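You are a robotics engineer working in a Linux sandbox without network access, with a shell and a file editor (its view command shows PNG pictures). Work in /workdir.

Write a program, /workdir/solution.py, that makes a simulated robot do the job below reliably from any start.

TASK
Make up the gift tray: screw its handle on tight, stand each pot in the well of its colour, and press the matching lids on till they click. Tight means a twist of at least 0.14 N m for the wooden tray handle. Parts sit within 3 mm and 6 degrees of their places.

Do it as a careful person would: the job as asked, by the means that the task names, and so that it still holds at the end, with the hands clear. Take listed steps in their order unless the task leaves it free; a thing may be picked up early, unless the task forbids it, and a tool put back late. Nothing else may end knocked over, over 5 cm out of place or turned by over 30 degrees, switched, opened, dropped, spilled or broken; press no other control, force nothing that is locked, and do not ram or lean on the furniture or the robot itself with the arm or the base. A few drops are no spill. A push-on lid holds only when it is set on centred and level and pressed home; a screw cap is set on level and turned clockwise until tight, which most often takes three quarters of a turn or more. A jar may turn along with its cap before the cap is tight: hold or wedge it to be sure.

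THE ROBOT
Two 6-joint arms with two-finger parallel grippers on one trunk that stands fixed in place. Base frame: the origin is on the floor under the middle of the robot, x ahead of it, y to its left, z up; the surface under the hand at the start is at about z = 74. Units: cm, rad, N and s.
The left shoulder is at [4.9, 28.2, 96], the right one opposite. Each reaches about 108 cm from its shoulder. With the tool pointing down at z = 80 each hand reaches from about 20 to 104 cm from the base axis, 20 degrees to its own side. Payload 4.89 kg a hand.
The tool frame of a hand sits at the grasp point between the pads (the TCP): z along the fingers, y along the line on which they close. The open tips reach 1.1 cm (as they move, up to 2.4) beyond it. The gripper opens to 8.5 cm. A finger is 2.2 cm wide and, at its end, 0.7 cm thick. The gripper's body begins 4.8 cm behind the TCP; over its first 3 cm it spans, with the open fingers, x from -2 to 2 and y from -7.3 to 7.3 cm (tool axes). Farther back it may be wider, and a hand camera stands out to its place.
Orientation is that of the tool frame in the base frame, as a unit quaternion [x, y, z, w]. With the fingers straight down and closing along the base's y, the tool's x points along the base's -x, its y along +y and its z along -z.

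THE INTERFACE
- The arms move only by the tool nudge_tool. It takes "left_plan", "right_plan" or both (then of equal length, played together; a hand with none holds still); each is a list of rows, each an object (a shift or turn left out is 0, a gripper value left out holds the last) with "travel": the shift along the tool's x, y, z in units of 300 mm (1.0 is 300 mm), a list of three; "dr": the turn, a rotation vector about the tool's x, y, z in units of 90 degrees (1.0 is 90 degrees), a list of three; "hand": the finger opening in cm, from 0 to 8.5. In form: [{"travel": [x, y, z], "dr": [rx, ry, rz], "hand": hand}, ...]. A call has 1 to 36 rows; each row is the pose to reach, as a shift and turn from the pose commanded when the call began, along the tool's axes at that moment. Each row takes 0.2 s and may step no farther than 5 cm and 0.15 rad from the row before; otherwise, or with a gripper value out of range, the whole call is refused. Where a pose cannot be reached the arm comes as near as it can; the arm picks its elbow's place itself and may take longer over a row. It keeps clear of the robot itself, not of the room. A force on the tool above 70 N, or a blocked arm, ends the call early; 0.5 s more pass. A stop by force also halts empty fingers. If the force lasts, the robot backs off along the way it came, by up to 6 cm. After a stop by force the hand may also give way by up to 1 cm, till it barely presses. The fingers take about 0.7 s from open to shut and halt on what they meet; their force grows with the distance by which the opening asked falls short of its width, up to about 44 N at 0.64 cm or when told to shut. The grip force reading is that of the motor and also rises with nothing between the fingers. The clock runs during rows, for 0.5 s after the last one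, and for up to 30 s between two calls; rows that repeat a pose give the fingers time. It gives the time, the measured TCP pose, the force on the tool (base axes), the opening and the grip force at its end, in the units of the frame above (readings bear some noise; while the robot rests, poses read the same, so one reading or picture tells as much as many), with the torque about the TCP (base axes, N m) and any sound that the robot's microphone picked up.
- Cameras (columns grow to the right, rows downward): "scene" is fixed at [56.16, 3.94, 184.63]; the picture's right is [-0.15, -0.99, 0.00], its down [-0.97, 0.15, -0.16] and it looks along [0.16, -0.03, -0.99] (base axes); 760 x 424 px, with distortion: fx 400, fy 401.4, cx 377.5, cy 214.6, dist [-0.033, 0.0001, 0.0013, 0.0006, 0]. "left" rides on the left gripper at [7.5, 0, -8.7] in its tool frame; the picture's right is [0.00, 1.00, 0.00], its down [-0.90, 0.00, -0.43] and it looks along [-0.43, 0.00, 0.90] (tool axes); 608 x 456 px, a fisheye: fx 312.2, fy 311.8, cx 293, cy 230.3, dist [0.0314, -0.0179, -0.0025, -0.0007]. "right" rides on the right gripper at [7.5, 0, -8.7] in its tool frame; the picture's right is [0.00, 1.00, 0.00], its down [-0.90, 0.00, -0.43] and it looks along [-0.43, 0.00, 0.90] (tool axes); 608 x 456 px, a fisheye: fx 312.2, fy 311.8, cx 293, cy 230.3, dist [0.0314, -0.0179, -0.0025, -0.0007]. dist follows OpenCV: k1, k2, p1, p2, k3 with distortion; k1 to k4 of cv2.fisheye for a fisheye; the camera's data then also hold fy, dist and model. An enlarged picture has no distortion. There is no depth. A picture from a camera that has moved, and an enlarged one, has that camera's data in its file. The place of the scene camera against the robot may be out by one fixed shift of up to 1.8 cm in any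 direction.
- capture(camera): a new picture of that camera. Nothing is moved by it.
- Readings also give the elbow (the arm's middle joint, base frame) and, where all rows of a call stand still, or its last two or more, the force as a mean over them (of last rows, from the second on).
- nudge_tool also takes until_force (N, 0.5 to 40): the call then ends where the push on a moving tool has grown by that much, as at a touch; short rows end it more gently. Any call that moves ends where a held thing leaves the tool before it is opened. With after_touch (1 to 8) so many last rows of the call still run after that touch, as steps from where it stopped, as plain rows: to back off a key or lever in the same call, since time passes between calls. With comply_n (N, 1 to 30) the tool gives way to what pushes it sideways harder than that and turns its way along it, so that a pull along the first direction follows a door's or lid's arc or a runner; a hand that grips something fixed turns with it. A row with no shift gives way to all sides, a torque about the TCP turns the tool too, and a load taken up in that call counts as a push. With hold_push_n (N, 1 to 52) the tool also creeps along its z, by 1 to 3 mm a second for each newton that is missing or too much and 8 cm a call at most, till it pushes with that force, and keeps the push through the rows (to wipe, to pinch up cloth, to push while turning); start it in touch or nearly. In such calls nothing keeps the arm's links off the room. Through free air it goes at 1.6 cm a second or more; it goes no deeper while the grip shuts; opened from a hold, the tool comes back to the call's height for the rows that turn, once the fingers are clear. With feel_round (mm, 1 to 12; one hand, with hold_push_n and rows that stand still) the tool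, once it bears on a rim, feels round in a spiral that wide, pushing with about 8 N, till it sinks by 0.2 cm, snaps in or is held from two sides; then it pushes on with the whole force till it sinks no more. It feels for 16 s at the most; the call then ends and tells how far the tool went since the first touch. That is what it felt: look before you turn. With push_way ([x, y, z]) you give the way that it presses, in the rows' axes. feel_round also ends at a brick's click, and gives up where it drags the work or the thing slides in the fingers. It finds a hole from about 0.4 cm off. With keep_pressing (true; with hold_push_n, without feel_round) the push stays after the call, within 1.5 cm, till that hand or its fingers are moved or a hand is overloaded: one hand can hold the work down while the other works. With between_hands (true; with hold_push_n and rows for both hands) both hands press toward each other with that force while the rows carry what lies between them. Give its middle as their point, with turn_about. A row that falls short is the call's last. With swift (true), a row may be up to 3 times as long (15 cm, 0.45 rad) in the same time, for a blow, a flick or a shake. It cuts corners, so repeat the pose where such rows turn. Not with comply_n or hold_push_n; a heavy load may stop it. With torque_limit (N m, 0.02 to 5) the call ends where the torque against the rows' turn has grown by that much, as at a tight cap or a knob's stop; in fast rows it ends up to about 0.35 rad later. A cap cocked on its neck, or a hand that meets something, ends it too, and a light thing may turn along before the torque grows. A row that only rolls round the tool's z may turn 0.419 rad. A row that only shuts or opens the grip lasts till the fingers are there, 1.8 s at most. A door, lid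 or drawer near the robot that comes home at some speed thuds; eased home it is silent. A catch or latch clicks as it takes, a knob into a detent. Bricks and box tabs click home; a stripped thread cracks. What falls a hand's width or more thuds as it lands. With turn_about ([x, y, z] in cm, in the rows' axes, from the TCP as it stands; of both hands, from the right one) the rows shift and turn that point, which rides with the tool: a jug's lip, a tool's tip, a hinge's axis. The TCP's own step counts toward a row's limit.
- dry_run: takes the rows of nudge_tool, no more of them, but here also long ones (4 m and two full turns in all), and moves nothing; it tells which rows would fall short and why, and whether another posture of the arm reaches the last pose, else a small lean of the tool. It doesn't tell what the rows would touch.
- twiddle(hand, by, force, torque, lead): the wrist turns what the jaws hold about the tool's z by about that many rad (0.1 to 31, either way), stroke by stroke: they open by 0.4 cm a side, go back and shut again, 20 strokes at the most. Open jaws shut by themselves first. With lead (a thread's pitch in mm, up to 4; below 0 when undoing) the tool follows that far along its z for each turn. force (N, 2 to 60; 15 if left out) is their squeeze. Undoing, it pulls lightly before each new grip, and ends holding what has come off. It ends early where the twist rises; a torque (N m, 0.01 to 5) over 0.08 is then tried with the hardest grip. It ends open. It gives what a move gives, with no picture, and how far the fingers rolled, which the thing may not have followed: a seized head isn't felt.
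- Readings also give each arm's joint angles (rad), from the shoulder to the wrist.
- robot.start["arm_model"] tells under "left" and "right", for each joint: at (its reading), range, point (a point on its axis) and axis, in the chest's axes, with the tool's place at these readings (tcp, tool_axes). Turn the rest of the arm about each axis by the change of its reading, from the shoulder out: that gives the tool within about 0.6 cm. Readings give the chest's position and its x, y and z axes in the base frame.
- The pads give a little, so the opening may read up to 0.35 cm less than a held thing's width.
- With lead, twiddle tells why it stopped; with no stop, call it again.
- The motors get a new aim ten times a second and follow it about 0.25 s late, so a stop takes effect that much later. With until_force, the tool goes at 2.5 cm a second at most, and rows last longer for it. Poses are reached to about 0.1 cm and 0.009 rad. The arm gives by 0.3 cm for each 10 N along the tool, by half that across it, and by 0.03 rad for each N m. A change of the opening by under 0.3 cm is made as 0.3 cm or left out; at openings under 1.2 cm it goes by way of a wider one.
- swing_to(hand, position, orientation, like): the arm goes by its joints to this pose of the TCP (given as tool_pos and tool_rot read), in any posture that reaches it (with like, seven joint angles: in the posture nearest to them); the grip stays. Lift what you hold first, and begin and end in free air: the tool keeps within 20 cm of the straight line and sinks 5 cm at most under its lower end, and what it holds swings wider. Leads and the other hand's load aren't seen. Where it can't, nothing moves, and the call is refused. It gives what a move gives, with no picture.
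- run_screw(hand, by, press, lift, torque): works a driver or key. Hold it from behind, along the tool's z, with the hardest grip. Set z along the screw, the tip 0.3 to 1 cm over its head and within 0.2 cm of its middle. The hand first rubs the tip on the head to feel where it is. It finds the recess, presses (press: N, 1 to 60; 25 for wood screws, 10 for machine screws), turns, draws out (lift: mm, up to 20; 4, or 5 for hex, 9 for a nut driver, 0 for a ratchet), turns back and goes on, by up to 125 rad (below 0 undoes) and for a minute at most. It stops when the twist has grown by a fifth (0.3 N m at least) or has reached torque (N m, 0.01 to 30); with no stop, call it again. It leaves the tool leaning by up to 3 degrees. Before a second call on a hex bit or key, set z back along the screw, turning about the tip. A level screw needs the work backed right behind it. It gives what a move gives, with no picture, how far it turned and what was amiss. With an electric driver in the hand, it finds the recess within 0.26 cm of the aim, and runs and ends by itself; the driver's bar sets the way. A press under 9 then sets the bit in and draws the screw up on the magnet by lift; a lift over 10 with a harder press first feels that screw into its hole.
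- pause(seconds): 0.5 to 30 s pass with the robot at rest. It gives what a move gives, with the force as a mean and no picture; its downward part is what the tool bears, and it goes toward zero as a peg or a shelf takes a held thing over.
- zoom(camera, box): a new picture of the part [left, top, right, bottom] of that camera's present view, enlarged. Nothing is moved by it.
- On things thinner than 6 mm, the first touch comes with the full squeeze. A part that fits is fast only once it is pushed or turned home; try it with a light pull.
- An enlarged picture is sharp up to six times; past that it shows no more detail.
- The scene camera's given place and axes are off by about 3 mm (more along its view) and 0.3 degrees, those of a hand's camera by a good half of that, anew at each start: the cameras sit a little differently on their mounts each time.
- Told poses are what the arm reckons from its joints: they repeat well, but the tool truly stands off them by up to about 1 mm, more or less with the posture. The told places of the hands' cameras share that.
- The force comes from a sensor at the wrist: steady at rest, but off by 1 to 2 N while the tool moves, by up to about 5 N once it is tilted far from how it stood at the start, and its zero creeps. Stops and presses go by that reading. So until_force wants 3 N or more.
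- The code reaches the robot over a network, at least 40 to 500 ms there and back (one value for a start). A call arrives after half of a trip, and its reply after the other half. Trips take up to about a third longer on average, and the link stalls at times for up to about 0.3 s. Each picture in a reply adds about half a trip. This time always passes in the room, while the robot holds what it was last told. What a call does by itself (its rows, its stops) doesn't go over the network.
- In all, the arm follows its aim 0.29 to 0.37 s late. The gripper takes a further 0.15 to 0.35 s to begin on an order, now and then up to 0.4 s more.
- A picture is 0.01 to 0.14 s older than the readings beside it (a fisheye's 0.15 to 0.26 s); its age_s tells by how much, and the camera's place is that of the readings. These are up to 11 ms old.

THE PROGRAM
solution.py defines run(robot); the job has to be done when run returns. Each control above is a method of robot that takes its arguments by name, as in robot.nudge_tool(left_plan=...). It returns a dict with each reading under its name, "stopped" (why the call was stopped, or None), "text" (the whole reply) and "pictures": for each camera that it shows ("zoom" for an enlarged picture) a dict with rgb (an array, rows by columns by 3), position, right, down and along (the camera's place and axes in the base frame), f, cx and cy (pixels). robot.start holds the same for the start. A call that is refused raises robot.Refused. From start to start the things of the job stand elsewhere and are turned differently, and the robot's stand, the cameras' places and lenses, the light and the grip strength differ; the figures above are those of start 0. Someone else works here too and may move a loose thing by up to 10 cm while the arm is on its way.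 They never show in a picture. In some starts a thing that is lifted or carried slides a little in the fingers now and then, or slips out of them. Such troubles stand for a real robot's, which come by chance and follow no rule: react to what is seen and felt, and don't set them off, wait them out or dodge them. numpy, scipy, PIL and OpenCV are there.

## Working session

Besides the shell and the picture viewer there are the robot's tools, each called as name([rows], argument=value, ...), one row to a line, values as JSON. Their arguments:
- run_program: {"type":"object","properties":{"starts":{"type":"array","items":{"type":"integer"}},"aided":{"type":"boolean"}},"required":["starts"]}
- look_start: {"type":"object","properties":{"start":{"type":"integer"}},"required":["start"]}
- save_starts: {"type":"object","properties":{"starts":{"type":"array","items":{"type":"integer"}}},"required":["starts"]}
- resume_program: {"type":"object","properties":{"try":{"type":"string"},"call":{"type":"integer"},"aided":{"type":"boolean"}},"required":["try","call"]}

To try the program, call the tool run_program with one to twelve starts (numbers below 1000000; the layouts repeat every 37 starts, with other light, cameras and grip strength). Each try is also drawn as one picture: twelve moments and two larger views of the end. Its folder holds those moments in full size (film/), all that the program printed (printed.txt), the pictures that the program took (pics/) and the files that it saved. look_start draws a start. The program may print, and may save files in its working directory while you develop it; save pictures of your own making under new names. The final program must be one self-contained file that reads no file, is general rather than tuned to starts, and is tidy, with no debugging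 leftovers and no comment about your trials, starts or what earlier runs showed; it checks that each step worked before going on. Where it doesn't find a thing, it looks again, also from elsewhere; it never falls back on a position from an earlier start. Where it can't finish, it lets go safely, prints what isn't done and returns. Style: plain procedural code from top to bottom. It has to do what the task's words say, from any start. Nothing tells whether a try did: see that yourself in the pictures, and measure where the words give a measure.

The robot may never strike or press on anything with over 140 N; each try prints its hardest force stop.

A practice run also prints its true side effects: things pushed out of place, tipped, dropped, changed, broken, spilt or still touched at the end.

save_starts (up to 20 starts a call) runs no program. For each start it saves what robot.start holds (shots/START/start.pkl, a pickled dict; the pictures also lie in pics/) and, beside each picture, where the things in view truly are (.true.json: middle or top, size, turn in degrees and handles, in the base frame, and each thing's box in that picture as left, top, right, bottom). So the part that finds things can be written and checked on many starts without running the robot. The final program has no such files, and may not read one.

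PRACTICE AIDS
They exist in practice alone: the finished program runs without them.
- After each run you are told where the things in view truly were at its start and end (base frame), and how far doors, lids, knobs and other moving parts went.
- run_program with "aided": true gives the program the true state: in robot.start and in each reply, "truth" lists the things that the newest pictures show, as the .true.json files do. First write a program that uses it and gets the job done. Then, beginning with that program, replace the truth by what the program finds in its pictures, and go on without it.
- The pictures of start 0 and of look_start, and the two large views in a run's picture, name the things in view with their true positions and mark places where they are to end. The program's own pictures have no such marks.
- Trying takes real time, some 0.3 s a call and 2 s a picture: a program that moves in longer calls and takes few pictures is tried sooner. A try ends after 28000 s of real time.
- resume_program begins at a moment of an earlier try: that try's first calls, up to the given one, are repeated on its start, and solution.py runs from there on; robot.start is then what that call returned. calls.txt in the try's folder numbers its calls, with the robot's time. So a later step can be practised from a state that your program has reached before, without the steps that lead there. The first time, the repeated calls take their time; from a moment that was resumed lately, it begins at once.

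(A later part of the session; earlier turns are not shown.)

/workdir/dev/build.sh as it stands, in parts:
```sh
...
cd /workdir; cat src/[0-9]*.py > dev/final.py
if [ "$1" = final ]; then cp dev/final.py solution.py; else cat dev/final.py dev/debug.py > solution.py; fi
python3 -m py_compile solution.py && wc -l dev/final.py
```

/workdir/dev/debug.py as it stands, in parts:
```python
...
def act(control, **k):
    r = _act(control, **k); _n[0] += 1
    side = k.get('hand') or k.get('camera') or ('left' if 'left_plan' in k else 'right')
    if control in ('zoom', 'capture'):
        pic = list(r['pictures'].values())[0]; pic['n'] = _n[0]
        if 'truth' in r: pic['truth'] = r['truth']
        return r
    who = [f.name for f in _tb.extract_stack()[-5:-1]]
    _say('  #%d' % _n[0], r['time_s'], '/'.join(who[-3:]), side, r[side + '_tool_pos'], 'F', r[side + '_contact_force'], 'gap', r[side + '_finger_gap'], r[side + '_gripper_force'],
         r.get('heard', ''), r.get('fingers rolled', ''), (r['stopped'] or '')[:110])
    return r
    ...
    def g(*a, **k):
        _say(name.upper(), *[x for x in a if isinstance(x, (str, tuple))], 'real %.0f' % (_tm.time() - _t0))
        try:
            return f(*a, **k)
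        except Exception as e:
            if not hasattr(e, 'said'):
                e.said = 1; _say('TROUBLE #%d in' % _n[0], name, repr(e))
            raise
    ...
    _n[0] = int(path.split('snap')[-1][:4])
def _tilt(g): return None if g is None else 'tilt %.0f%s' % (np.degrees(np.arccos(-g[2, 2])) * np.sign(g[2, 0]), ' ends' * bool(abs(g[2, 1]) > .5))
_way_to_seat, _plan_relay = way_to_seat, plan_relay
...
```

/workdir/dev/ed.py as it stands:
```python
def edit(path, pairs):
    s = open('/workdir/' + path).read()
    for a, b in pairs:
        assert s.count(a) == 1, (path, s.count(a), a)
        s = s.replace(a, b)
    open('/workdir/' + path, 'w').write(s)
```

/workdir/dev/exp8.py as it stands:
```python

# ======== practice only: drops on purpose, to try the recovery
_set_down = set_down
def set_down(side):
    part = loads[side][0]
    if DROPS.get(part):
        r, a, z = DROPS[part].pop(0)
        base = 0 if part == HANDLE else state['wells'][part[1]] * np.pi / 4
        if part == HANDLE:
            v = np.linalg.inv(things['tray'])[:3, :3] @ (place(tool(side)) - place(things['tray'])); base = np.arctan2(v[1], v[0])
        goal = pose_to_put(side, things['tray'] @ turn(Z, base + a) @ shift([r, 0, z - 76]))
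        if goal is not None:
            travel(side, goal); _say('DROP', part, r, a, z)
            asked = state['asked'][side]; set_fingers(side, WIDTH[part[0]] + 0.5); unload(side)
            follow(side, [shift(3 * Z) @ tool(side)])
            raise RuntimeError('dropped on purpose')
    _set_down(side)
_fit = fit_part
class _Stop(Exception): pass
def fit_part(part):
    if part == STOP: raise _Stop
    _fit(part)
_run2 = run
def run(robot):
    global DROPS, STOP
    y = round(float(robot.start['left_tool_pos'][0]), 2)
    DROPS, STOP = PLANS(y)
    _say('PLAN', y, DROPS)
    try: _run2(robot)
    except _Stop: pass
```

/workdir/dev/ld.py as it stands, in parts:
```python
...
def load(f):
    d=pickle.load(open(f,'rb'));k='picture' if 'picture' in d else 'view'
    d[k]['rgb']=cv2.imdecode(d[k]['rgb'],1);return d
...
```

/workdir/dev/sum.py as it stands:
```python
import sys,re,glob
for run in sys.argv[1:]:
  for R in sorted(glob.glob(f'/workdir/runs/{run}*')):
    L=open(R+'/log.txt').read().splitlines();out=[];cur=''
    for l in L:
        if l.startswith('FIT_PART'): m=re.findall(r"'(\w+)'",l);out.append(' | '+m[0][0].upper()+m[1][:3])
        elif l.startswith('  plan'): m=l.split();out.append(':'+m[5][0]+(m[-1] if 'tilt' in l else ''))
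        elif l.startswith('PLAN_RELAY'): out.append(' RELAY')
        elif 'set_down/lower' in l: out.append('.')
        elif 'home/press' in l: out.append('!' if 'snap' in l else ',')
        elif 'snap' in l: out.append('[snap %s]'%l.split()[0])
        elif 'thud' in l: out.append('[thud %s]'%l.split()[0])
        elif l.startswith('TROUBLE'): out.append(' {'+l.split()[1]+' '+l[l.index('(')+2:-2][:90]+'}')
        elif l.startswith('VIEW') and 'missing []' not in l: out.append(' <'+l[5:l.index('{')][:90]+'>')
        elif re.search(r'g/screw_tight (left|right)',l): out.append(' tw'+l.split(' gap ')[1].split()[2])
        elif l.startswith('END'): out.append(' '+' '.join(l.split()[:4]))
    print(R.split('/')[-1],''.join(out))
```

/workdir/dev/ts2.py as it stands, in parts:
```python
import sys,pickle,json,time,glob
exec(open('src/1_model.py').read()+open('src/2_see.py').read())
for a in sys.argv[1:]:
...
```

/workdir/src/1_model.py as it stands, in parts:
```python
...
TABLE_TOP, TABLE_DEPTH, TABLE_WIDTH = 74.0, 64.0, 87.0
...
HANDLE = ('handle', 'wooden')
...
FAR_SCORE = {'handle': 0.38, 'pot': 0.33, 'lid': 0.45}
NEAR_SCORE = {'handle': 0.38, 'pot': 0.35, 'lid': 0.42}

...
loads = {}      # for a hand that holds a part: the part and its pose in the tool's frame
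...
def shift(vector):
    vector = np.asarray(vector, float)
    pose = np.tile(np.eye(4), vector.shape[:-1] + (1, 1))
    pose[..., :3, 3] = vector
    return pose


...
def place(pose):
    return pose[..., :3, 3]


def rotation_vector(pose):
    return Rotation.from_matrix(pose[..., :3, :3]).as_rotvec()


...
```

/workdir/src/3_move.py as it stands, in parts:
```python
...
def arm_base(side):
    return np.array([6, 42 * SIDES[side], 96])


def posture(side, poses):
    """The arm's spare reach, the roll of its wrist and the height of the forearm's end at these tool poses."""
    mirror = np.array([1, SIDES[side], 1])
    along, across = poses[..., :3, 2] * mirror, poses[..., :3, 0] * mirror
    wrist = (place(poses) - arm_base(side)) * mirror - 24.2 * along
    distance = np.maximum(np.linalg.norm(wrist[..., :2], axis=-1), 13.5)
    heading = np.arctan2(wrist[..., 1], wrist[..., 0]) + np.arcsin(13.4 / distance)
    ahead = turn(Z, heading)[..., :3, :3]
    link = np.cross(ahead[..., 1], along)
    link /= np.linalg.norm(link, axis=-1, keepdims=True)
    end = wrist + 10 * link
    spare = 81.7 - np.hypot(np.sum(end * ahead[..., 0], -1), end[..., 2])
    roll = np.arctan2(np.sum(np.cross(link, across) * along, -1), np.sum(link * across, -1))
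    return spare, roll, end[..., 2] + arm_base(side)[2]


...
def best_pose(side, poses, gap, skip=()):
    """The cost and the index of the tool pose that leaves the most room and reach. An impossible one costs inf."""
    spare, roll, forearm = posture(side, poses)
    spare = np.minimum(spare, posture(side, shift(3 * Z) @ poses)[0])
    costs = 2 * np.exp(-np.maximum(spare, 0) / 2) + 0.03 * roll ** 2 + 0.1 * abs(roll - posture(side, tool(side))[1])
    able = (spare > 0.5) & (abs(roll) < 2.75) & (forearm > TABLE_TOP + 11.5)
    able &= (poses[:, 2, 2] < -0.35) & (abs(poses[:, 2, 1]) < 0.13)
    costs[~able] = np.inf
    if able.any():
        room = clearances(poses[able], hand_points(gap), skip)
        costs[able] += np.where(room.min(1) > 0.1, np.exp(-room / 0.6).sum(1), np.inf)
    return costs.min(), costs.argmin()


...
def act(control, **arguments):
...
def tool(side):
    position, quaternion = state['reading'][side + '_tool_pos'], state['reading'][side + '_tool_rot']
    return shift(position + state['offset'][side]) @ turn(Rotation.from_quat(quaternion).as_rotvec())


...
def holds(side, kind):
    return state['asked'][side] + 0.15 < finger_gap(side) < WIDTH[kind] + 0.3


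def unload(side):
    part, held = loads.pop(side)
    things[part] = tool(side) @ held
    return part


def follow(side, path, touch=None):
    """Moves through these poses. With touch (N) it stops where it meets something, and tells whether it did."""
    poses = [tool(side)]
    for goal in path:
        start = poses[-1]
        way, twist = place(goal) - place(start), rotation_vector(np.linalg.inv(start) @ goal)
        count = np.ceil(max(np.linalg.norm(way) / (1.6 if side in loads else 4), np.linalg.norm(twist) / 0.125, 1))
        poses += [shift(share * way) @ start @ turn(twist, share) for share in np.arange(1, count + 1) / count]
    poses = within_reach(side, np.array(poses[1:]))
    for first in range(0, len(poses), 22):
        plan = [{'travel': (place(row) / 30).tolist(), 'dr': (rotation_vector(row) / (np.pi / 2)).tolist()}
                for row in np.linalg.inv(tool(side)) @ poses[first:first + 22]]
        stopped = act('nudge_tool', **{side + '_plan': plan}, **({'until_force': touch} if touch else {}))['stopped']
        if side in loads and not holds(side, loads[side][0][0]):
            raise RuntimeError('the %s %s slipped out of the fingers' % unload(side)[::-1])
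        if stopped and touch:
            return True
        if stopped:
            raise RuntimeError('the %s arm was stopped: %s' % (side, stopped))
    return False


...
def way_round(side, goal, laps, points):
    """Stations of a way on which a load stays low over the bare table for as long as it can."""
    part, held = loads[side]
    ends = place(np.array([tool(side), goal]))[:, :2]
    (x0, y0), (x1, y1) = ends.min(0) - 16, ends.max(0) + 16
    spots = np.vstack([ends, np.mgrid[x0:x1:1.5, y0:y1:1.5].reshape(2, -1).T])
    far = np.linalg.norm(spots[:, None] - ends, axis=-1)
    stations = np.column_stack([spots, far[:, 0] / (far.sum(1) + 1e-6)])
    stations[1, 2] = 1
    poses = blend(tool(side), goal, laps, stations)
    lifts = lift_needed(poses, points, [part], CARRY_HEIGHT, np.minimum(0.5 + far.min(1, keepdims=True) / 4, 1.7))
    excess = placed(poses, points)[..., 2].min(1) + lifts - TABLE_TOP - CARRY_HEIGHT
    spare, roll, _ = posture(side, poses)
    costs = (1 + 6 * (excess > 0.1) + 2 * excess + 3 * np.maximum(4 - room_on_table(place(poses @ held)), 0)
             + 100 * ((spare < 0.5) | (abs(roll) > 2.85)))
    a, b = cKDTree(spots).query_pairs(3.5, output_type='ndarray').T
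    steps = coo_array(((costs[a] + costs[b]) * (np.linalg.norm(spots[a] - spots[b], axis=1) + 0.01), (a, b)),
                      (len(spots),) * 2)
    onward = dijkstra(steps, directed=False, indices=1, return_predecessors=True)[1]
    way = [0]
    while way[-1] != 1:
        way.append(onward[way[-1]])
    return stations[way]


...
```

run_program(starts=[0], aided=true)

```text
start 0: the program ran to its end; ended at 31 s after 261 calls; force stops 0; side effects: none; picture: runs/023_start0/film.png
truly, at the start (base frame, cm): wooden gift tray middle [85.1, 0.3, 75.7], turned 89.0 degrees; red band pot middle [66.7, 13.1, 76.1], turned 167.0 degrees; blue band pot middle [67.0, -3.4, 76.1], turned -91.0 degrees; yellow band pot middle [84.3, 22.2, 76.1], turned -45.0 degrees; purple band pot middle [64.0, 26.9, 76.1], turned -30.0 degrees; green band pot middle [93.6, 34.2, 76.1], turned -36.0 degrees; orange band pot middle [72.8, 27.5, 76.1], turned -176.0 degrees; white band pot middle [74.6, 18.9, 76.1], turned -15.0 degrees; black band pot middle [93.6, 20.0, 76.1], turned 19.0 degrees; red pot lid middle [74.6, -31.8, 74.6], turned 25.0 degrees; blue pot lid middle [84.3, -18.3, 74.6], turned 137.0 degrees; yellow pot lid middle [74.8, -18.3, 74.6], turned -45.0 degrees; purple pot lid middle [97.0, -39.0, 74.6], turned 146.0 degrees; green pot lid middle [64.3, -12.7, 74.6], turned 134.0 degrees; orange pot lid middle [94.7, -29.8, 74.6], turned 137.0 degrees; white pot lid middle [83.5, -27.3, 74.6], turned 24.0 degrees
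truly, at the end (base frame, cm): wooden gift tray middle [85.1, 0.3, 75.7], turned 89.0 degrees; red band pot middle [66.7, 13.1, 76.1], turned 167.0 degrees; blue band pot middle [67.0, -3.4, 76.1], turned -91.0 degrees; yellow band pot middle [84.3, 22.2, 76.1], turned -45.0 degrees; purple band pot middle [64.0, 26.9, 76.1], turned -30.0 degrees; green band pot middle [93.6, 34.2, 76.1], turned -36.0 degrees; orange band pot middle [72.8, 27.5, 76.1], turned -176.0 degrees; white band pot middle [74.6, 18.9, 76.1], turned -15.0 degrees; black band pot middle [93.6, 20.0, 76.1], turned 19.0 degrees; red pot lid middle [74.6, -31.8, 74.6], turned 25.0 degrees; blue pot lid middle [84.3, -18.3, 74.6], turned 137.0 degrees; yellow pot lid middle [74.8, -18.3, 74.6], turned -45.0 degrees; purple pot lid middle [97.0, -39.0, 74.6], turned 146.0 degrees; green pot lid middle [64.3, -12.7, 74.6], turned 134.0 degrees; orange pot lid middle [94.7, -29.8, 74.6], turned 137.0 degrees; white pot lid middle [83.5, -27.3, 74.6], turned 24.0 degrees
```

```bash
cd /workdir; python3 -c "
import pickle,numpy as np,re
o=pickle.load(open('runs/023_start0/probe.pk','rb'))
from collections import Counter
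print(Counter(re.sub(r'[\d.]+','#',x[4])[:110] for x in o).most_common(6))
o.sort(key=lambda x:-x[0])
for h,s,f,r,t in o:
    if 'every row' not in t: print('%.2f spare %.1f fore %.1f roll %.1f'%(h,s,f,r), 'BODY' if 'body' in t else t[:120])
print('ok', [(round(h,2),round(s),round(f)) for h,s,f,r,t in o if 'every row' in t and h<-0.72])
" | cut -c1-1500 | (head -30; echo ...; tail -1)
```

```text
[('every row is in reach', 251), ('right hand would fall short: row #, #, # (row #: joint # at its end (# is at the shoulder); short by # cm and ', 3), ("right hand would fall short: row # (row #: the arm would meet the robot's body; short by # cm and # rad; no cl", 3), ('right hand would fall short: row # (row #: the arm would meet the other arm; short by # cm and # rad; no clear', 2), ('right hand would fall short: row # (row #: the arm would meet the other arm; short by # cm and # rad; another ', 1)]
-0.83 spare 7.4 fore 94.7 roll 2.4 right hand would fall short: row 9, 10, 11 (row 9: joint 6 at its end (1 is at the shoulder); short by 2.1 cm and 0.122 
-0.84 spare 4.6 fore 90.1 roll 2.0 BODY
-0.86 spare 6.6 fore 96.8 roll 2.4 right hand would fall short: row 9, 10, 11 (row 9: joint 6 at its end (1 is at the shoulder); short by 2.7 cm and 0.157 
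-0.86 spare 10.6 fore 88.9 roll 1.9 BODY
-0.89 spare 4.6 fore 86.5 roll -1.3 BODY
-0.98 spare 6.1 fore 99.7 roll 1.9 right hand would fall short: row 11 (row 11: the arm would meet the other arm; short by 2.9 cm and 0.052 rad; another po
-0.98 spare 2.4 fore 97.0 roll 2.4 right hand would fall short: row 9, 10, 11 (row 9: joint 6 at its end (1 is at the shoulder); short by 2.5 cm and 0.122 
-1.00 spare 1.0 fore 100.1 roll 1.8 right hand would fall short: row 11 (row 11: the arm would meet the other arm; short by 8.6 cm and 0.175 rad; no clear p
-1.03 spare 4.5 fore 92.6 roll -1.1 right hand would fall short: row 11 (row 11: the arm would meet the other arm; short by 10.1 cm and 0.087 rad; no clear 
ok [(np.float64(-0.72), 5, 86), (np.float64(-0.72), 7, 96), (np.float64(-0.72), 3, 106), (np.float64(-0.73), 8, 107), (np.float64(-0.73), 4, 101), (np.float64(-0.73), 12, 100), (np.float64(-0.73), 2, 98), (np.float64(-0.73), 8, 100), (np.float64(-0.73), 11, 106), (np.float64(-0.73), 9, 107), (np.float64(-0.73), 11, 94), (np.float64(-0.73), 10, 98), (np.float64(-0.74), 22, 86), (np.float64(-0.74), 22, 100), (np.float64(-0.74), 3, 97), (np.float64(-0.74), 7, 101), (np.float64(-0.74), 13, 88), (np.float64(-0.74), 20, 102), (np.float64(-0.74), 28, 87), (np.float64(-0.75), 14, 97), (np.float64(-0.75), 5, 103), (np.float64(-0.75), 11, 93), (np.float64(-0.75), 1, 88), (np.float64(-0.76), 6, 91), (np.float64(-0.76), 19, 98), (np.float64(-0.76), 6, 96), (np.float64(-0.76), 11, 104), (np.float64(-0.76), 3, 105), (np.float64(-0.77), 7, 103), (np.float64(-0.77), 2, 98), (np.float64(-0.77), 4, 99), (np.float64(-0.78), 1, 90), (np.float64(-0.78), 12, 95), (np.float64(-0.78), 9, 95), (np.float64(-0.79), 15, 94), (np.float64(-0.79), 4, 95), (np.float64(-0.79), 13, 98), (np.float64(-0.79), 14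, 103), (np.float64(-0.79), 6, 96), (np.float64(-0.8), 2, 91), (np.float64(-0.8), 1, 96), (np.float64(-0.81), 4, 107), (np.float64(-0.81), 8, 107), (np.float64(-0.81), 14, 99), (np.float64(-0.82), 4, 107), (np.float64(-0.82), 7, 87), (np.float64(-0.82), 6, 100), (np.float64(-0.82), 5, 96), (np.float64(-0.83), 2, 97), (np.float64(-0.83), 9, 93), (np.float64(-0.83), 13, 98), (np.float64(-0.84), 11, 97), (np
...
```

```bash
cd /workdir; python3 - <<'EOF'
import sys; sys.path.insert(0,'dev')
from ed import edit
edit('src/1_model.py', [("NEAR_SCORE = {'handle': 0.38,", "NEAR_SCORE = {'handle': 0.26,")])
edit('src/3_move.py', [
('''    """The arm's spare reach, the roll of its wrist and the height of the forearm's end at these tool poses."""''',
 '''    """At these tool poses: the arm's spare reach, its wrist's roll and whether it clears the table and the trunk."""'''),
("    return spare, roll, end[..., 2] + arm_base(side)[2]", "    return spare, roll, (end[..., 2] + arm_base(side)[2] > TABLE_TOP + 11.5) & (heading > -0.72)"),
("    spare, roll, forearm = posture(side, poses)", "    spare, roll, clear = posture(side, poses)"),
("    able = (spare > 0.5) & (abs(roll) < 2.75) & (forearm > TABLE_TOP + 11.5)\n    able &= (poses[:, 2, 2] < -0.35) & (abs(poses[:, 2, 1]) < 0.13)",
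 "    able = clear & (spare > 0.5) & (abs(roll) < 2.75) & (poses[:, 2, 2] < -0.35) & (abs(poses[:, 2, 1]) < 0.13)"),
("""    for first in range(0, len(poses), 22):
        plan = [{'travel': (place(row) / 30).tolist(), 'dr': (rotation_vector(row) / (np.pi / 2)).tolist()}
                for row in np.linalg.inv(tool(side)) @ poses[first:first + 22]]
        stopped = act('nudge_tool', **{side + '_plan': plan}, **({'until_force': touch} if touch else {}))['stopped']
        if side in loads and not holds(side, loads[side][0][0]):
            raise RuntimeError('the %s %s slipped out of the fingers' % unload(side)[::-1])
        if stopped and touch:
            return True
        if stopped:
            raise RuntimeError('the %s arm was stopped: %s' % (side, stopped))
""", """    for leg in np.split(poses, range(22, len(poses), 22)):
        plan = [{'travel': (place(row) / 30).tolist(), 'dr': (rotation_vector(row) / (np.pi / 2)).tolist()}
                for row in np.linalg.inv(tool(side)) @ leg]
        reply = act('nudge_tool', **{side + '_plan': plan}, **({'until_force': touch} if touch else {}))
        if side in loads and not holds(side, loads[side][0][0]):
            raise RuntimeError('the %s %s slipped out of the fingers' % unload(side)[::-1])
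        if reply['stopped'] and touch:
            return True
        if reply['stopped']:
            raise RuntimeError('the %s arm was stopped: %s' % (side, reply['stopped']))
        if 'out of reach' in reply['text'] and np.linalg.norm(place(leg[-1]) - place(tool(side))) > 0.5:
            raise RuntimeError('the %s arm fell short' % side)
"""),
("    spare, roll, _ = posture(side, poses)\n    costs = (1 + 6", "    spare, roll, clear = posture(side, shift(np.outer(lifts, Z)) @ poses)\n    costs = (1 + 6"),
("             + 100 * ((spare < 0.5) | (abs(roll) > 2.85)))", "             + 100 * ((spare < 0.5) | (abs(roll) > 2.85) | ~clear))"),
])
edit('dev/debug.py', [("(r['stopped'] or '')[:110])", "(r['stopped'] or '')[:110], *['SHORT ' + str(v)[:140] for k, v in r.items() if 'out of reach' in k])"),
 ("np.degrees(np.arccos(-g[2, 2]))", "np.degrees(np.arccos(np.clip(-g[2, 2], -1, 1)))")])
edit('dev/sum.py', [("        if l.startswith('FIT_PART')", "        if 'SHORT' in l: out.append('[short %s]'%l.split()[0])\n        if l.startswith('FIT_PART')")])
EOF
dev/build.sh; cat dev/exp8.py >> solution.py; cat >> solution.py <<'EOF'
def PLANS(y):
    P = lambda c: ('pot', c)
    if y == 54.55:
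        return {HANDLE: [(1.9, 0, 78.8)], P('purple'): [(12.6, 0, 77.2)], P('yellow'): [(9.6, 0, 77.2)], P('blue'): [(7, 0, 77.2)], P('red'): [(13.5, 0.1, 77.2)],
                P('white'): [(9.2, 0.1, 77.2)], P('green'): [(12.8, 0, 77.2)]}, ('lid', 'purple')
    return {HANDLE: [(12.4, 0, 77.2)], P('purple'): [(10.4, 0, 77.6)], P('yellow'): [(13.0, 0, 77.6)], P('blue'): [(8.5, 0.2, 77.6)], P('black'): [(12.9, 0.1, 77.6)],
                P('white'): [(13.2, 0.1, 77.6)], P('orange'): [(6.6, 0.1, 77.6)]}, ('lid', 'purple')
EOF
```

```text
1331 dev/final.py
```

run_program(starts=[7,12], aided=true)

```text
start 7: the program ran to its end; ended at 2249 s after 905 calls; force stops 0; side effects: gift pot red on the floor; picture: runs/024_start7/film.png
truly, at the start (base frame, cm): wooden gift tray middle [73.0, -10.8, 75.7], turned -93.0 degrees; red band pot middle [92.8, 20.2, 76.1], turned -14.0 degrees; blue band pot middle [79.7, 25.9, 76.1], turned 135.0 degrees; yellow band pot middle [79.4, 6.5, 76.1], turned -75.0 degrees; purple band pot middle [71.0, 26.2, 76.1], turned 147.0 degrees; green band pot middle [72.6, 9.4, 76.1], turned -180.0 degrees; orange band pot middle [88.2, 10.1, 76.1], turned 3.0 degrees; white band pot middle [91.4, 0.4, 76.1], turned 7.0 degrees; black band pot middle [74.5, 17.4, 76.1], turned 174.0 degrees; red pot lid middle [66.8, -39.1, 74.6], turned -95.0 degrees; blue pot lid middle [91.4, -25.7, 74.6], turned -2.0 degrees; yellow pot lid middle [87.4, -33.0, 74.6], turned 88.0 degrees; purple pot lid middle [98.8, -40.8, 74.6], turned 86.0 degrees; green pot lid middle [78.2, -31.4, 74.6], turned 151.0 degrees; orange pot lid middle [66.1, -48.3, 74.6], turned -156.0 degrees; white pot lid middle [85.6, -41.1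, 74.6], turned 146.0 degrees
truly, at the end (base frame, cm): wooden gift tray middle [73.0, -11.0, 75.7], turned -94.0 degrees; red band pot middle [51.1, -34.0, 2.2], turned -19.0 degrees; blue band pot middle [66.5, -16.6, 76.8], turned 172.0 degrees; yellow band pot middle [72.3, -19.5, 76.8], turned -69.0 degrees; purple band pot middle [78.6, -17.3, 76.8], turned 59.0 degrees; green band pot middle [81.3, -11.5, 76.8], turned -96.0 degrees; orange band pot middle [79.3, -5.5, 76.8], turned 40.0 degrees; white band pot middle [73.6, -2.6, 76.8], turned 74.0 degrees; black band pot middle [67.5, -4.7, 76.8], turned 144.0 degrees; red pot lid middle [64.7, -37.9, 74.6], turned -79.0 degrees; blue pot lid middle [91.4, -25.7, 74.6], turned -2.0 degrees; yellow pot lid middle [87.4, -33.0, 74.6], turned 88.0 degrees; purple pot lid middle [98.8, -40.8, 74.6], turned 86.0 degrees; green pot lid middle [78.2, -31.4, 74.6], turned 151.0 degrees; orange pot lid middle [66.1, -48.3, 74.6], turned -156.0 degrees; white pot lid middle [85.6, -41.1, 74.6], turned 146.0 degrees
Trying again: dropped on purpose
Trying again: dropped on purpose
Trying again: dropped on purpose
Trying again: the blue pot is not where it was
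Trying again: dropped on purpose
Trying again: dropped on purpose
Trying again: there is no way to bring the red pot to its place
Trying again: there is no way to bring the red pot to its place
Trying again: dropped on purpose
Trying again: dropped on purpose
Trying again: the green pot slipped out of the fingers
Trying again: there is no way to bring the red pot to its place
Trying again: there is no way to bring the red pot to its place
Trying again: there is no way to bring the red pot to its place
Trying again: there is no way to bring the red pot to its place
Trying again: there is no way to bring the red pot to its place
Trying again: there is no way to bring the red pot to its place
Trying again: there is no way to bring the red pot to its place
Not done: red pot, purple lid, yellow lid, blue lid, red lid, black lid, white lid, orange lid, green lid

start 12: the program ran to its end; ended at 1467 s after 552 calls; force stops 0; side effects: none; picture: runs/024_start12/film.png
truly, at the start (base frame, cm): wooden gift tray middle [85.5, 3.5, 75.7], turned -90.0 degrees; red band pot middle [72.4, 22.2, 76.1], turned 29.0 degrees; blue band pot middle [68.1, 9.3, 76.1], turned 145.0 degrees; yellow band pot middle [100.1, 23.4, 76.1], turned -120.0 degrees; purple band pot middle [69.8, 44.5, 76.1], turned 136.0 degrees; green band pot middle [89.8, 30.6, 76.1], turned -19.0 degrees; orange band pot middle [73.7, 31.4, 76.1], turned 63.0 degrees; white band pot middle [82.7, 40.7, 76.1], turned -39.0 degrees; black band pot middle [91.0, 22.4, 76.1], turned -52.0 degrees; red pot lid middle [79.4, -27.6, 74.6], turned 7.0 degrees; blue pot lid middle [68.0, -1.2, 74.6], turned 73.0 degrees; yellow pot lid middle [90.1, -34.6, 74.6], turned -128.0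 degrees; purple pot lid middle [92.8, -14.5, 74.6], turned 65.0 degrees; green pot lid middle [95.7, -25.8, 74.6], turned -3.0 degrees; orange pot lid middle [79.2, -19.0, 74.6], turned 174.0 degrees; white pot lid middle [65.5, -19.8, 74.6], turned -50.0 degrees
truly, at the end (base frame, cm): wooden gift tray middle [85.6, 3.5, 75.7], turned -90.0 degrees; red band pot middle [77.2, 3.6, 76.8], turned 32.0 degrees; blue band pot middle [79.5, -2.3, 76.8], turned 168.0 degrees; yellow band pot middle [85.7, -4.9, 76.8], turned -42.0 degrees; purple band pot middle [91.6, -2.4, 76.8], turned 73.0 degrees; green band pot middle [94.0, 3.5, 76.8], turned -18.0 degrees; orange band pot middle [91.6, 9.4, 76.8], turned 141.0 degrees; white band pot middle [85.7, 11.9, 76.8], turned -126.0 degrees; black band pot middle [79.7, 9.5, 76.8], turned -39.0 degrees; red pot lid middle [79.4, -27.6, 74.6], turned 7.0 degrees; blue pot lid middle [68.0, -1.2, 74.6], turned 73.0 degrees; yellow pot lid middle [90.1, -34.6, 74.6], turned -128.0 degrees; purple pot lid middle [92.8, -14.5, 74.6], turned 65.0 degrees; green pot lid middle [95.7, -25.8, 74.6], turned -3.0 degrees; orange pot lid middle [79.2, -19.0, 74.6], turned 174.0 degrees; white pot lid middle [65.5, -19.8, 74.6], turned -50.0 degrees
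Trying again: dropped on purpose
Trying again: dropped on purpose
Trying again: dropped on purpose
Trying again: dropped on purpose
Trying again: dropped on purpose
Trying again: dropped on purpose
Trying again: dropped on purpose
```

```bash
cd /workdir; python3 dev/sum.py 024; for s in 7 12; do echo == $s; grep -E "FOUND|DROP|TROUBLE|relay|SHORT" runs/024_start$s/log.txt | cut -c1-190 | head -60; done
```

```text
== 7
FOUND #40 handle score 0.56 [96.05, -51.42, 75.57] slant 89 [] 7s
  relay ('handle', 'wooden') cost 2.1 right tilt -110 [63.6, -26.62, 75.51] z[0.866, -0.5, 0.012]
FOUND #63 handle score 0.56 [67.85, -29.34, 75.57] slant 89 [] 7s
DROP ('handle', 'wooden') 1.9 0 78.8
TROUBLE #77 in fit_part RuntimeError('dropped on purpose')
FOUND #93 handle score 0.36 [73.06, -12.85, 80.95] slant 0 [] 7s
DROP ('pot', 'purple') 12.6 0 77.2
TROUBLE #149 in fit_part RuntimeError('dropped on purpose')
FOUND #167 pot score 0.46 [85.73, -21.53, 76.24] slant 87 [('purple band pot', [85.6, -21.5, 76.2], 87)] 9s
FOUND #176 pot score 0.49 [85.76, -21.51, 76.24] slant 87 [('purple band pot', [85.6, -21.5, 76.2], 87)] 8s
  relay ('pot', 'purple') cost 2.2 right tilt -45 [64.89, 9.91, 74.0] z[0.0, 0.0, 1.0]
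FOUND #202 pot score 0.51 [64.93, 9.95, 76.12] slant 0 [('purple band pot', [64.8, 10.0, 76.1], 0)] 7s
DROP ('pot', 'yellow') 9.6 0 77.2
TROUBLE #234 in fit_part RuntimeError('dropped on purpose')
FOUND #251 pot score 0.68 [72.54, -19.65, 76.73] slant 2 [('yellow band pot', [72.4, -19.6, 76.8], 0)] 9s
TROUBLE #271 in pick_up RuntimeError('the blue pot is not where it was')
FOUND #287 pot score 0.47 [71.09, 24.5, 76.12] slant 0 [('blue band pot', [71.1, 24.5, 76.1], 0)] 8s
DROP ('pot', 'blue') 7 0 77.2
TROUBLE #301 in fit_part RuntimeError('dropped on purpose')
FOUND #319 pot score 0.58 [65.86, -16.77, 77.58] slant 53 [('blue band pot', [65.8, -16.7, 77.6], 53)] 8s
DROP ('pot', 'red') 13.5 0.1 77.2
TROUBLE #351 in fit_part RuntimeError('dropped on purpose')
FOUND #367 pot score 0.33 [64.15, -10.55, 77.06] slant 161 [] 9s
FOUND #376 pot score 0.36 [64.21, -10.7, 77.87] slant 169 [] 9s
  relay ('pot', 'red') cost inf None None None
TROUBLE #376 in fit_part RuntimeError('there is no way to bring the red pot to its place')
FOUND #391 pot score 0.36 [64.22, -10.66, 77.78] slant 169 [] 9s
  relay ('pot', 'red') cost inf None None None
TROUBLE #391 in fit_part RuntimeError('there is no way to bring the red pot to its place')
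FOUND #407 pot score 0.35 [64.25, -10.47, 77.47] slant 169 [] 8s
FOUND #415 pot score 0.37 [64.63, -10.99, 77.28] slant 161 [] 9s
FOUND #423 pot score 0.35 [64.25, -10.53, 77.73] slant 170 [] 9s
DROP ('pot', 'white') 9.2 0.1 77.2
TROUBLE #455 in fit_part RuntimeError('dropped on purpose')
FOUND #471 pot score 0.35 [64.22, -10.64, 77.83] slant 169 [] 9s
FOUND #480 pot score 0.37 [64.66, -11.0, 77.31] slant 162 [] 9s
FOUND #488 pot score 0.36 [64.21, -10.69, 77.82] slant 169 [] 9s
FOUND #497 pot score 0.61 [74.37, -3.14, 77.58] slant 48 [('white band pot', [74.3, -3.0, 77.6], 48)] 9s
  relay ('pot', 'white') cost 3.4 left tilt -45 [64.89, 21.91, 74.0] z[0.0, 0.0, 1.0]
FOUND #521 pot score 0.45 [64.86, 21.88, 76.12] slant 0 [('white band pot', [64.8, 21.9, 76.1], 0)] 8s
DROP ('pot', 'green') 12.8 0 77.2
TROUBLE #575 in fit_part RuntimeError('dropped on purpose')
FOUND #591 pot score 0.34 [64.19, -10.59, 77.75] slant 169 [] 8s
FOUND #600 pot score 0.37 [64.72, -10.96, 77.06] slant 161 [] 8s
FOUND #608 pot score 0.35 [64.28, -10.6, 77.72] slant 170 [] 7s
FOUND #616 pot score 0.38 [91.17, -9.0, 76.24] slant 87 [('green band pot', [91.0, -9.0, 76.2], 84)] 7s
FOUND #624 pot score 0.44 [91.15, -9.03, 76.24] slant 87 [('green band pot', [91.0, -9.0, 76.2], 84)] 8s
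  relay ('pot', 'green') cost 52.0 right tilt -105 [69.72, 8.85, 76.11] z[-0.864, 0.499, 0.061]
FOUND #649 pot score 0.41 [68.08, 9.63, 76.24] slant 87 [('green band pot', [68.0, 9.7, 76.2], 84)] 8s
  relay ('pot', 'green') cost 2.7 left tilt 60 [64.89, 12.91, 74.0] z[0.0, 0.0, 1.0]
FOUND #672 pot score 0.50 [64.88, 12.8, 76.12] slant 0 [('green band pot', [64.8, 12.8, 76.1], 0)] 8s
TROUBLE #685 in set_down RuntimeError('the green pot slipped out of the fingers')
FOUND #701 pot score 0.36 [64.29, -10.69, 77.68] slant 169 [] 8s
FOUND #711 pot score 0.51 [73.08, 7.58, 76.12] slant 0 [('green band pot', [73.0, 7.6, 76.1], 0)] 9s
  relay ('pot', 'red') cost inf None None None
TROUBLE #729 in fit_part RuntimeError('there is no way to bring the red pot to its place')
FOUND #747 pot score 0.34 [64.37, -11.46, 76.99] slant 148 [] 9s
FOUND #755 pot score 0.37 [64.48, -11.01, 77.23] slant 160 [] 10s
FOUND #764 pot score 0.37 [64.2, -10.72, 77.84] slant 169 [] 8s
  relay ('pot', 'red') cost inf None None None
== 12
FOUND #44 handle score 0.45 [105.94, -29.58, 75.57] slant 89 [] 8s
DROP ('handle', 'wooden') 12.4 0 77.2
TROUBLE #57 in fit_part RuntimeError('dropped on purpose')
FOUND #75 handle score 0.39 [90.79, -7.91, 80.95] slant 0 [] 7s
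DROP ('pot', 'purple') 10.4 0 77.6
TROUBLE #135 in fit_part RuntimeError('dropped on purpose')
FOUND #152 pot score 0.49 [91.33, -2.02, 77.45] slant 59 [('purple band pot', [91.4, -2.1, 77.5], 59)] 8s
  relay ('pot', 'purple') cost 52.2 right tilt 90 [74.88, -12.32, 76.11] z[-0.864, 0.499, 0.061]
FOUND #174 pot score 0.45 [73.0, -11.16, 76.24] slant 87 [('purple band pot', [73.0, -11.2, 76.2], 87)] 9s
  relay ('pot', 'purple') cost 3.1 right tilt 45 [70.04, -8.26, 74.0] z[0.0, 0.0, 1.0]
FOUND #196 pot score 0.59 [69.93, -8.28, 76.12] slant 0 [('purple band pot', [69.9, -8.3, 76.1], 0)] 7s
DROP ('pot', 'yellow') 13.0 0 77.6
TROUBLE #226 in fit_part RuntimeError('dropped on purpose')
FOUND #244 pot score 0.50 [86.27, -15.05, 76.24] slant 87 [('yellow band pot', [86.1, -15.0, 76.2], 87)] 8s
FOUND #252 pot score 0.44 [86.18, -15.04, 76.24] slant 87 [('yellow band pot', [86.1, -15.0, 76.2], 87)] 9s
DROP ('pot', 'blue') 8.5 0.2 77.6
TROUBLE #284 in fit_part RuntimeError('dropped on purpose')
FOUND #301 pot score 0.52 [79.05, -2.0, 77.5] slant 56 [('blue band pot', [79.1, -2.0, 77.5], 56)] 9s
DROP ('pot', 'black') 12.9 0.1 77.6
TROUBLE #351 in fit_part RuntimeError('dropped on purpose')
FOUND #367 pot score 0.46 [74.66, 17.24, 76.24] slant 87 [('black band pot', [74.6, 17.1, 76.2], 87)] 9s
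FOUND #375 pot score 0.46 [74.61, 17.16, 76.24] slant 87 [('black band pot', [74.6, 17.1, 76.2], 87)] 9s
  relay ('pot', 'black') cost 2.1 left tilt 60 [70.04, 21.74, 74.0] z[0.0, 0.0, 1.0]
FOUND #396 pot score 0.56 [70.07, 21.91, 76.12] slant 0 [('black band pot', [70.0, 21.9, 76.1], 0)] 8s
DROP ('pot', 'white') 13.2 0.1 77.6
TROUBLE #424 in fit_part RuntimeError('dropped on purpose')
FOUND #441 pot score 0.45 [83.59, 22.91, 76.24] slant 87 [('white band pot', [83.5, 22.8, 76.2], 84)] 11s
FOUND #449 pot score 0.47 [83.53, 22.81, 76.24] slant 87 [('white band pot', [83.5, 22.8, 76.2], 84)] 10s
  relay ('pot', 'white') cost 2.2 left tilt 60 [70.04, 21.74, 74.0] z[0.0, 0.0, 1.0]
FOUND #472 pot score 0.56 [70.18, 21.83, 76.12] slant 0 [('white band pot', [70.1, 21.8, 76.1], 0)] 9s
DROP ('pot', 'orange') 6.6 0.1 77.6
TROUBLE #502 in fit_part RuntimeError('dropped on purpose')
FOUND #520 pot score 0.64 [89.62, 8.77, 78.12] slant 0 [('orange band pot', [89.5, 8.7, 78.1], 0)] 8sTraceback (most recent call last):
  File "/workdir/dev/sum.py", line 15, in <module>
    elif l.startswith('VIEW') and 'missing []' not in l: out.append(' <'+l[5:l.index('{')][:90]+'>')
                                                                             ~~~~~~~^^^^^
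ValueError: substring not found
```

View /workdir/runs/024_start7/film.png

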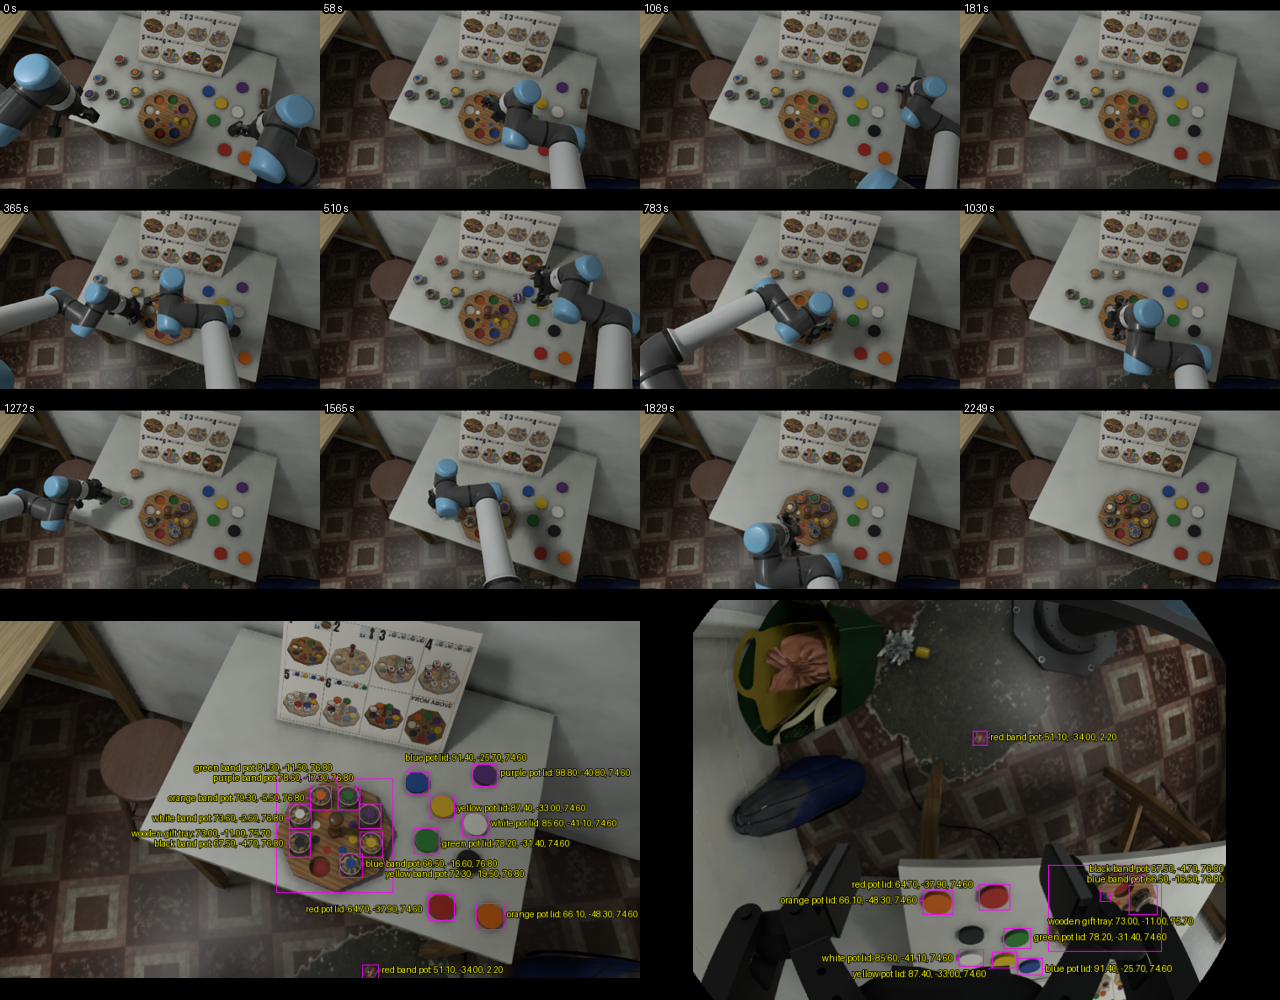

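```bash
cd /workdir; sed -i "s/out.append(' <'+l\[5:l.index('{')\]\[:90\]+'>')/out.append(' <'+l[5:][:60]+'>')/" dev/sum.py; python3 dev/sum.py 024_start12; python3 - <<'EOF'
import pickle,glob,numpy as np
for f in sorted(glob.glob('/workdir/runs/024_start7/view*.pk'))[:9]:
    d=pickle.load(open(f,'rb')); print(f[-11:], np.round(d['things'][('lid','red')][:3,3],1))
EOF
grep -c SHORT runs/024*/log.txt; sed -n '/DROP (.pot., .red/,+8p' runs/024_start7/log.txt | cut -c1-170
```

```text
024_start12  | Hwoo:r-45 {#57 dropped on purpose} <#65 missing [('handle', 'wooden')]> | Hwoo:l-55. tw12.008 tw12.008 tw0.663 tw0.0 | Ppur:l-22 {#135 dropped on purpose} <#143 missing [('pot', 'purple')]> | Ppur:N:N:r22. | Pyel:l-22 {#226 dropped on purpose} <#235 missing [('pot', 'yellow')]> | Pyel:r-22.. | Pblu:r-0 {#284 dropped on purpose} <#291 missing [('pot', 'blue')]> | Pblu:r-0.. | Pred:l-0. | Pbla:l-0 {#351 dropped on purpose} <#358 missing [('pot', 'black')]> | Pbla:N:l-0. | Pwhi:l-0 {#424 dropped on purpose} <#432 missing [('pot', 'white')]> | Pwhi:N:l-0. | Pora:l-8 {#502 dropped on purpose} <#510 missing [('pot', 'orange')]> | Pora:l-8. | Pgre:l30.
view0006.pk [ 66.4 -39.5  74. ]
view0084.pk [ 64.8 -38.3  74. ]
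view0157.pk [ 64.8 -38.3  74. ]
view0242.pk [ 64.8 -38.2  74. ]
view0278.pk [ 64.8 -38.2  74. ]
view0310.pk [ 64.8 -38.2  74. ]
view0358.pk [ 64.8 -38.3  74. ]
view0382.pk [ 64.8 -38.3  74. ]
view0397.pk [ 64.8 -38.2  74. ]
runs/024_start12/log.txt:0
runs/024_start7/log.txt:0
DROP ('pot', 'red') 13.5 0.1 77.2
  #350 886.8 bring/set_down/set_fingers left [59.64, -11.43, 81.54] F [0.5, 0.2, 0.0] gap 5.15 0.2   
  #351 887.8 bring/set_down/follow left [59.64, -11.43, 84.56] F [0.8, 0.0, -0.8] gap 5.15 0.1 thud  
TROUBLE #351 in fit_part RuntimeError('dropped on purpose')
CLEAR_HANDS real 762
  #352 889.6 g/clear_hands/set_fingers left [59.61, -11.38, 84.56] F [0.9, 0.1, -1.1] gap 6.05 0.0 thud  
  #353 894.9 park/travel/follow left [38.08, 41.26, 100.72] F [0.8, -0.2, -1.4] gap 6.05 0.0   
  #354 896.0 park/travel/follow left [36.06, 46.01, 102.19] F [0.9, -0.4, -0.5] gap 6.05 0.0   
SURVEY real 766
```

```bash
cd /workdir; sed -n '/FOUND #40 /,/VIEW #84/p' runs/024_start7/log.txt | cut -c1-170; ls runs/024_start7 | grep -E "^[mf]00[4-8].*jpg"
```

```text
FOUND #40 handle score 0.56 [96.05, -51.42, 75.57] slant 89 [] 7s
FIT_PART ('handle', 'wooden') real 76
  plan ('handle', 'wooden') cost inf None None
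  relay ('handle', 'wooden') cost 2.1 right tilt -110 [63.6, -26.62, 75.51] z[0.866, -0.5, 0.012]
PICK_UP right ('handle', 'wooden') real 77
  #41 99.4 pick_up/travel/follow right [99.04, -51.1, 82.42] F [0.8, 0.1, 0.4] gap 8.53 0.1   
  #42 101.4 g/pick_up/set_fingers right [99.04, -51.13, 82.4] F [0.9, 0.2, 0.5] gap 4.85 0.0   
  match #43 see_part score 0.56 [91.09, -51.87, 75.51] z[0.995, 0.101, 0.012] moved [-0.03, 0.0, 0.0] 0.2s
  #44 102.8 g/pick_up/follow right [99.0, -51.03, 82.41] F [0.3, -0.1, 0.6] gap 4.85 0.1   
  #45 106.1 pick_up/lower/follow right [98.93, -51.05, 76.98] F [0.9, -0.3, 0.6] gap 4.85 0.1   
  match #46 see_part score 0.55 [91.12, -51.87, 75.51] z[0.995, 0.094, 0.012] moved [0.03, -0.0, 0.0] 0.1s
  #47 109.0 g/pick_up/set_fingers right [98.93, -51.05, 77.01] F [1.4, -0.2, 3.1] gap 3.15 23.9   
LAY_DOWN right real 90
  #48 110.5 lay_down/travel/follow right [98.88, -51.03, 78.93] F [1.4, -0.1, -0.5] gap 3.15 24.4   
  #49 115.7 lay_down/travel/follow right [76.08, -42.8, 79.54] F [0.8, -0.5, -0.2] gap 3.15 24.1   
  #50 118.8 lay_down/travel/follow right [70.43, -30.53, 78.99] F [0.7, 0.3, -0.1] gap 3.15 24.1   
  #51 121.9 lay_down/lower/follow right [70.44, -30.59, 77.09] F [0.4, 0.4, 1.3] gap 3.15 23.3   stopped in row 13 (right hand): the force on the tool changed by as much 
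  #52 123.7 lay_down/let_go/set_fingers right [70.44, -30.59, 77.09] F [0.3, 0.2, 0.6] gap 4.8 0.1   
  #53 124.7 lay_down/let_go/follow right [69.19, -29.84, 80.77] F [0.5, 0.5, 0.0] gap 4.8 0.0   
FIND_CLOSELY ('handle', 'wooden') real 103
  #54 126.7 find_closely/inspect/set_fingers right [69.21, -29.84, 80.77] F [0.4, 0.2, 0.4] gap 8.53 0.0   
  #55 127.7 look_at/travel/follow right [69.17, -29.84, 82.43] F [0.4, 0.0, 0.1] gap 8.53 0.1   
  #56 129.9 look_at/travel/follow right [70.74, -29.05, 93.95] F [0.5, 0.1, 0.4] gap 8.53 0.0   
  #57 130.9 look_at/travel/follow right [70.88, -28.96, 93.96] F [0.1, 0.2, 0.4] gap 8.53 0.1   
  #59 134.5 look_at/travel/follow right [63.97, -31.96, 93.64] F [1.2, 0.3, 0.4] gap 8.53 0.0   
  #61 139.9 look_at/travel/follow right [63.74, -27.24, 93.51] F [-0.3, -0.2, 0.2] gap 8.53 0.0   
  #62 141.3 look_at/travel/follow right [63.7, -26.6, 93.62] F [0.1, -0.5, 0.0] gap 8.53 0.0   
FOUND #63 handle score 0.56 [67.85, -29.34, 75.57] slant 89 [] 7s
  plan ('handle', 'wooden') cost 0.9 right tilt -55
PICK_UP right ('handle', 'wooden') real 121
  #64 151.4 pick_up/travel/follow right [71.5, -31.52, 82.55] F [-0.5, 0.6, 0.5] gap 8.53 0.1   
  #65 152.4 pick_up/travel/follow right [71.68, -31.47, 82.4] F [-0.6, 0.5, 0.2] gap 8.53 0.0   
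  #66 154.4 g/pick_up/set_fingers right [71.69, -31.46, 82.4] F [-0.4, 0.8, 0.1] gap 4.8 0.0   
  match #67 see_part score 0.60 [63.57, -26.81, 75.51] z[0.868, -0.497, 0.012] moved [0.03, 0.09, 0.0] 0.1s
  #68 155.8 g/pick_up/follow right [71.58, -31.5, 82.41] F [-0.5, 0.6, 0.2] gap 4.8 0.1   
  #69 159.1 pick_up/lower/follow right [71.55, -31.42, 76.73] F [-0.3, 0.3, 0.1] gap 4.8 0.0   
  match #70 see_part score 0.61 [63.55, -26.83, 75.51] z[0.868, -0.497, 0.012] moved [-0.02, -0.02, 0.0] 0.1s
  #71 161.8 g/pick_up/set_fingers right [71.55, -31.42, 76.72] F [-0.4, 0.4, 0.3] gap 3.15 30.2   
  #72 163.2 set_down/travel/follow right [71.54, -31.39, 79.41] F [-0.8, 0.5, 0.0] gap 3.15 30.2   
  #73 168.4 set_down/travel/follow right [72.09, -14.32, 88.93] F [0.5, -0.3, -0.2] gap 3.15 29.9   
  #74 169.6 set_down/travel/follow right [71.72, -12.48, 88.99] F [0.8, -0.6, 0.0] gap 3.15 30.0   
  #75 170.6 set_down/travel/follow right [71.75, -12.5, 88.79] F [0.8, -0.5, 0.2] gap 3.15 29.7   
DROP ('handle', 'wooden') 1.9 0 78.8
  #76 172.4 bring/set_down/set_fingers right [71.75, -12.5, 88.79] F [0.6, -0.6, 0.5] gap 3.73 0.1   
  #77 173.4 bring/set_down/follow right [71.76, -12.48, 91.75] F [0.8, 0.0, -0.7] gap 3.73 0.0   
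TROUBLE #77 in fit_part RuntimeError('dropped on purpose')
CLEAR_HANDS real 142
  #78 175.4 g/clear_hands/set_fingers right [71.75, -12.48, 91.76] F [0.8, -0.7, 0.0] gap 6.05 0.1   
  #79 176.4 park/travel/follow right [71.73, -12.46, 92.29] F [0.9, -1.0, 0.3] gap 6.05 0.0   
  #80 181.0 park/travel/follow right [35.89, -46.01, 101.96] F [0.8, 0.5, 0.6] gap 6.05 0.0   
SURVEY real 146
VIEW #84 missing [('handle', 'wooden')]
f0040_handle.jpg
f0063_handle.jpg
m0043_011_see_part.jpg
m0046_012_see_part.jpg
m0067_013_see_part.jpg
m0070_014_see_part.jpg
```

```bash
cd /workdir; python3 - <<'EOF'
import pickle,glob,numpy as np,cv2,sys
sys.path.insert(0,'dev')
import final as F
for f in ['m0043_011_see_part','m0067_013_see_part']:
    d=pickle.load(open('runs/024_start7/%s.pk'%f,'rb'))
    print({k[1]:np.round(v[:2,3],1).tolist() for k,v in d['things'].items() if k[0]=='lid'})
for f in ['f0040_handle','f0063_handle']:
    d=pickle.load(open('runs/024_start7/%s.pk'%f,'rb'))
    for p in d['pics']: print(f,[(x['name'],x['centre']) for x in p.get('truth',[]) if 'red pot lid' in x['name']])
for f in sorted(glob.glob('runs/024_start7/m00[4-7]*.pk')):
    d=pickle.load(open(f,'rb')); print(f[-24:],[(x['name'],x['centre']) for x in d['picture'].get('truth',[]) if 'red pot lid' in x['name']])
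EOF
```

```text
{'purple': [99.1, -41.0], 'yellow': [87.7, -33.1], 'blue': [91.7, -25.9], 'red': [67.0, -39.5], 'black': [76.6, -41.9], 'white': [86.0, -41.4], 'orange': [66.3, -48.8], 'green': [78.5, -31.6]}
{'purple': [99.1, -41.0], 'yellow': [87.7, -33.1], 'blue': [91.7, -25.9], 'red': [67.0, -39.5], 'black': [76.6, -41.9], 'white': [86.0, -41.4], 'orange': [66.3, -48.8], 'green': [78.5, -31.6]}
f0040_handle [('red pot lid', [66.8, -39.1, 74.6])]
f0040_handle [('red pot lid', [66.8, -39.1, 74.6])]
f0040_handle [('red pot lid', [66.8, -39.1, 74.6])]
f0063_handle [('red pot lid', [64.7, -37.9, 74.6])]
f0063_handle [('red pot lid', [64.7, -37.9, 74.6])]
f0063_handle [('red pot lid', [64.7, -37.9, 74.6])]
t7/m0043_011_see_part.pk [('red pot lid', [66.8, -39.1, 74.6])]
t7/m0046_012_see_part.pk [('red pot lid', [66.8, -39.1, 74.6])]
t7/m0067_013_see_part.pk [('red pot lid', [64.7, -37.9, 74.6])]
t7/m0070_014_see_part.pk [('red pot lid', [64.7, -37.9, 74.6])]
```

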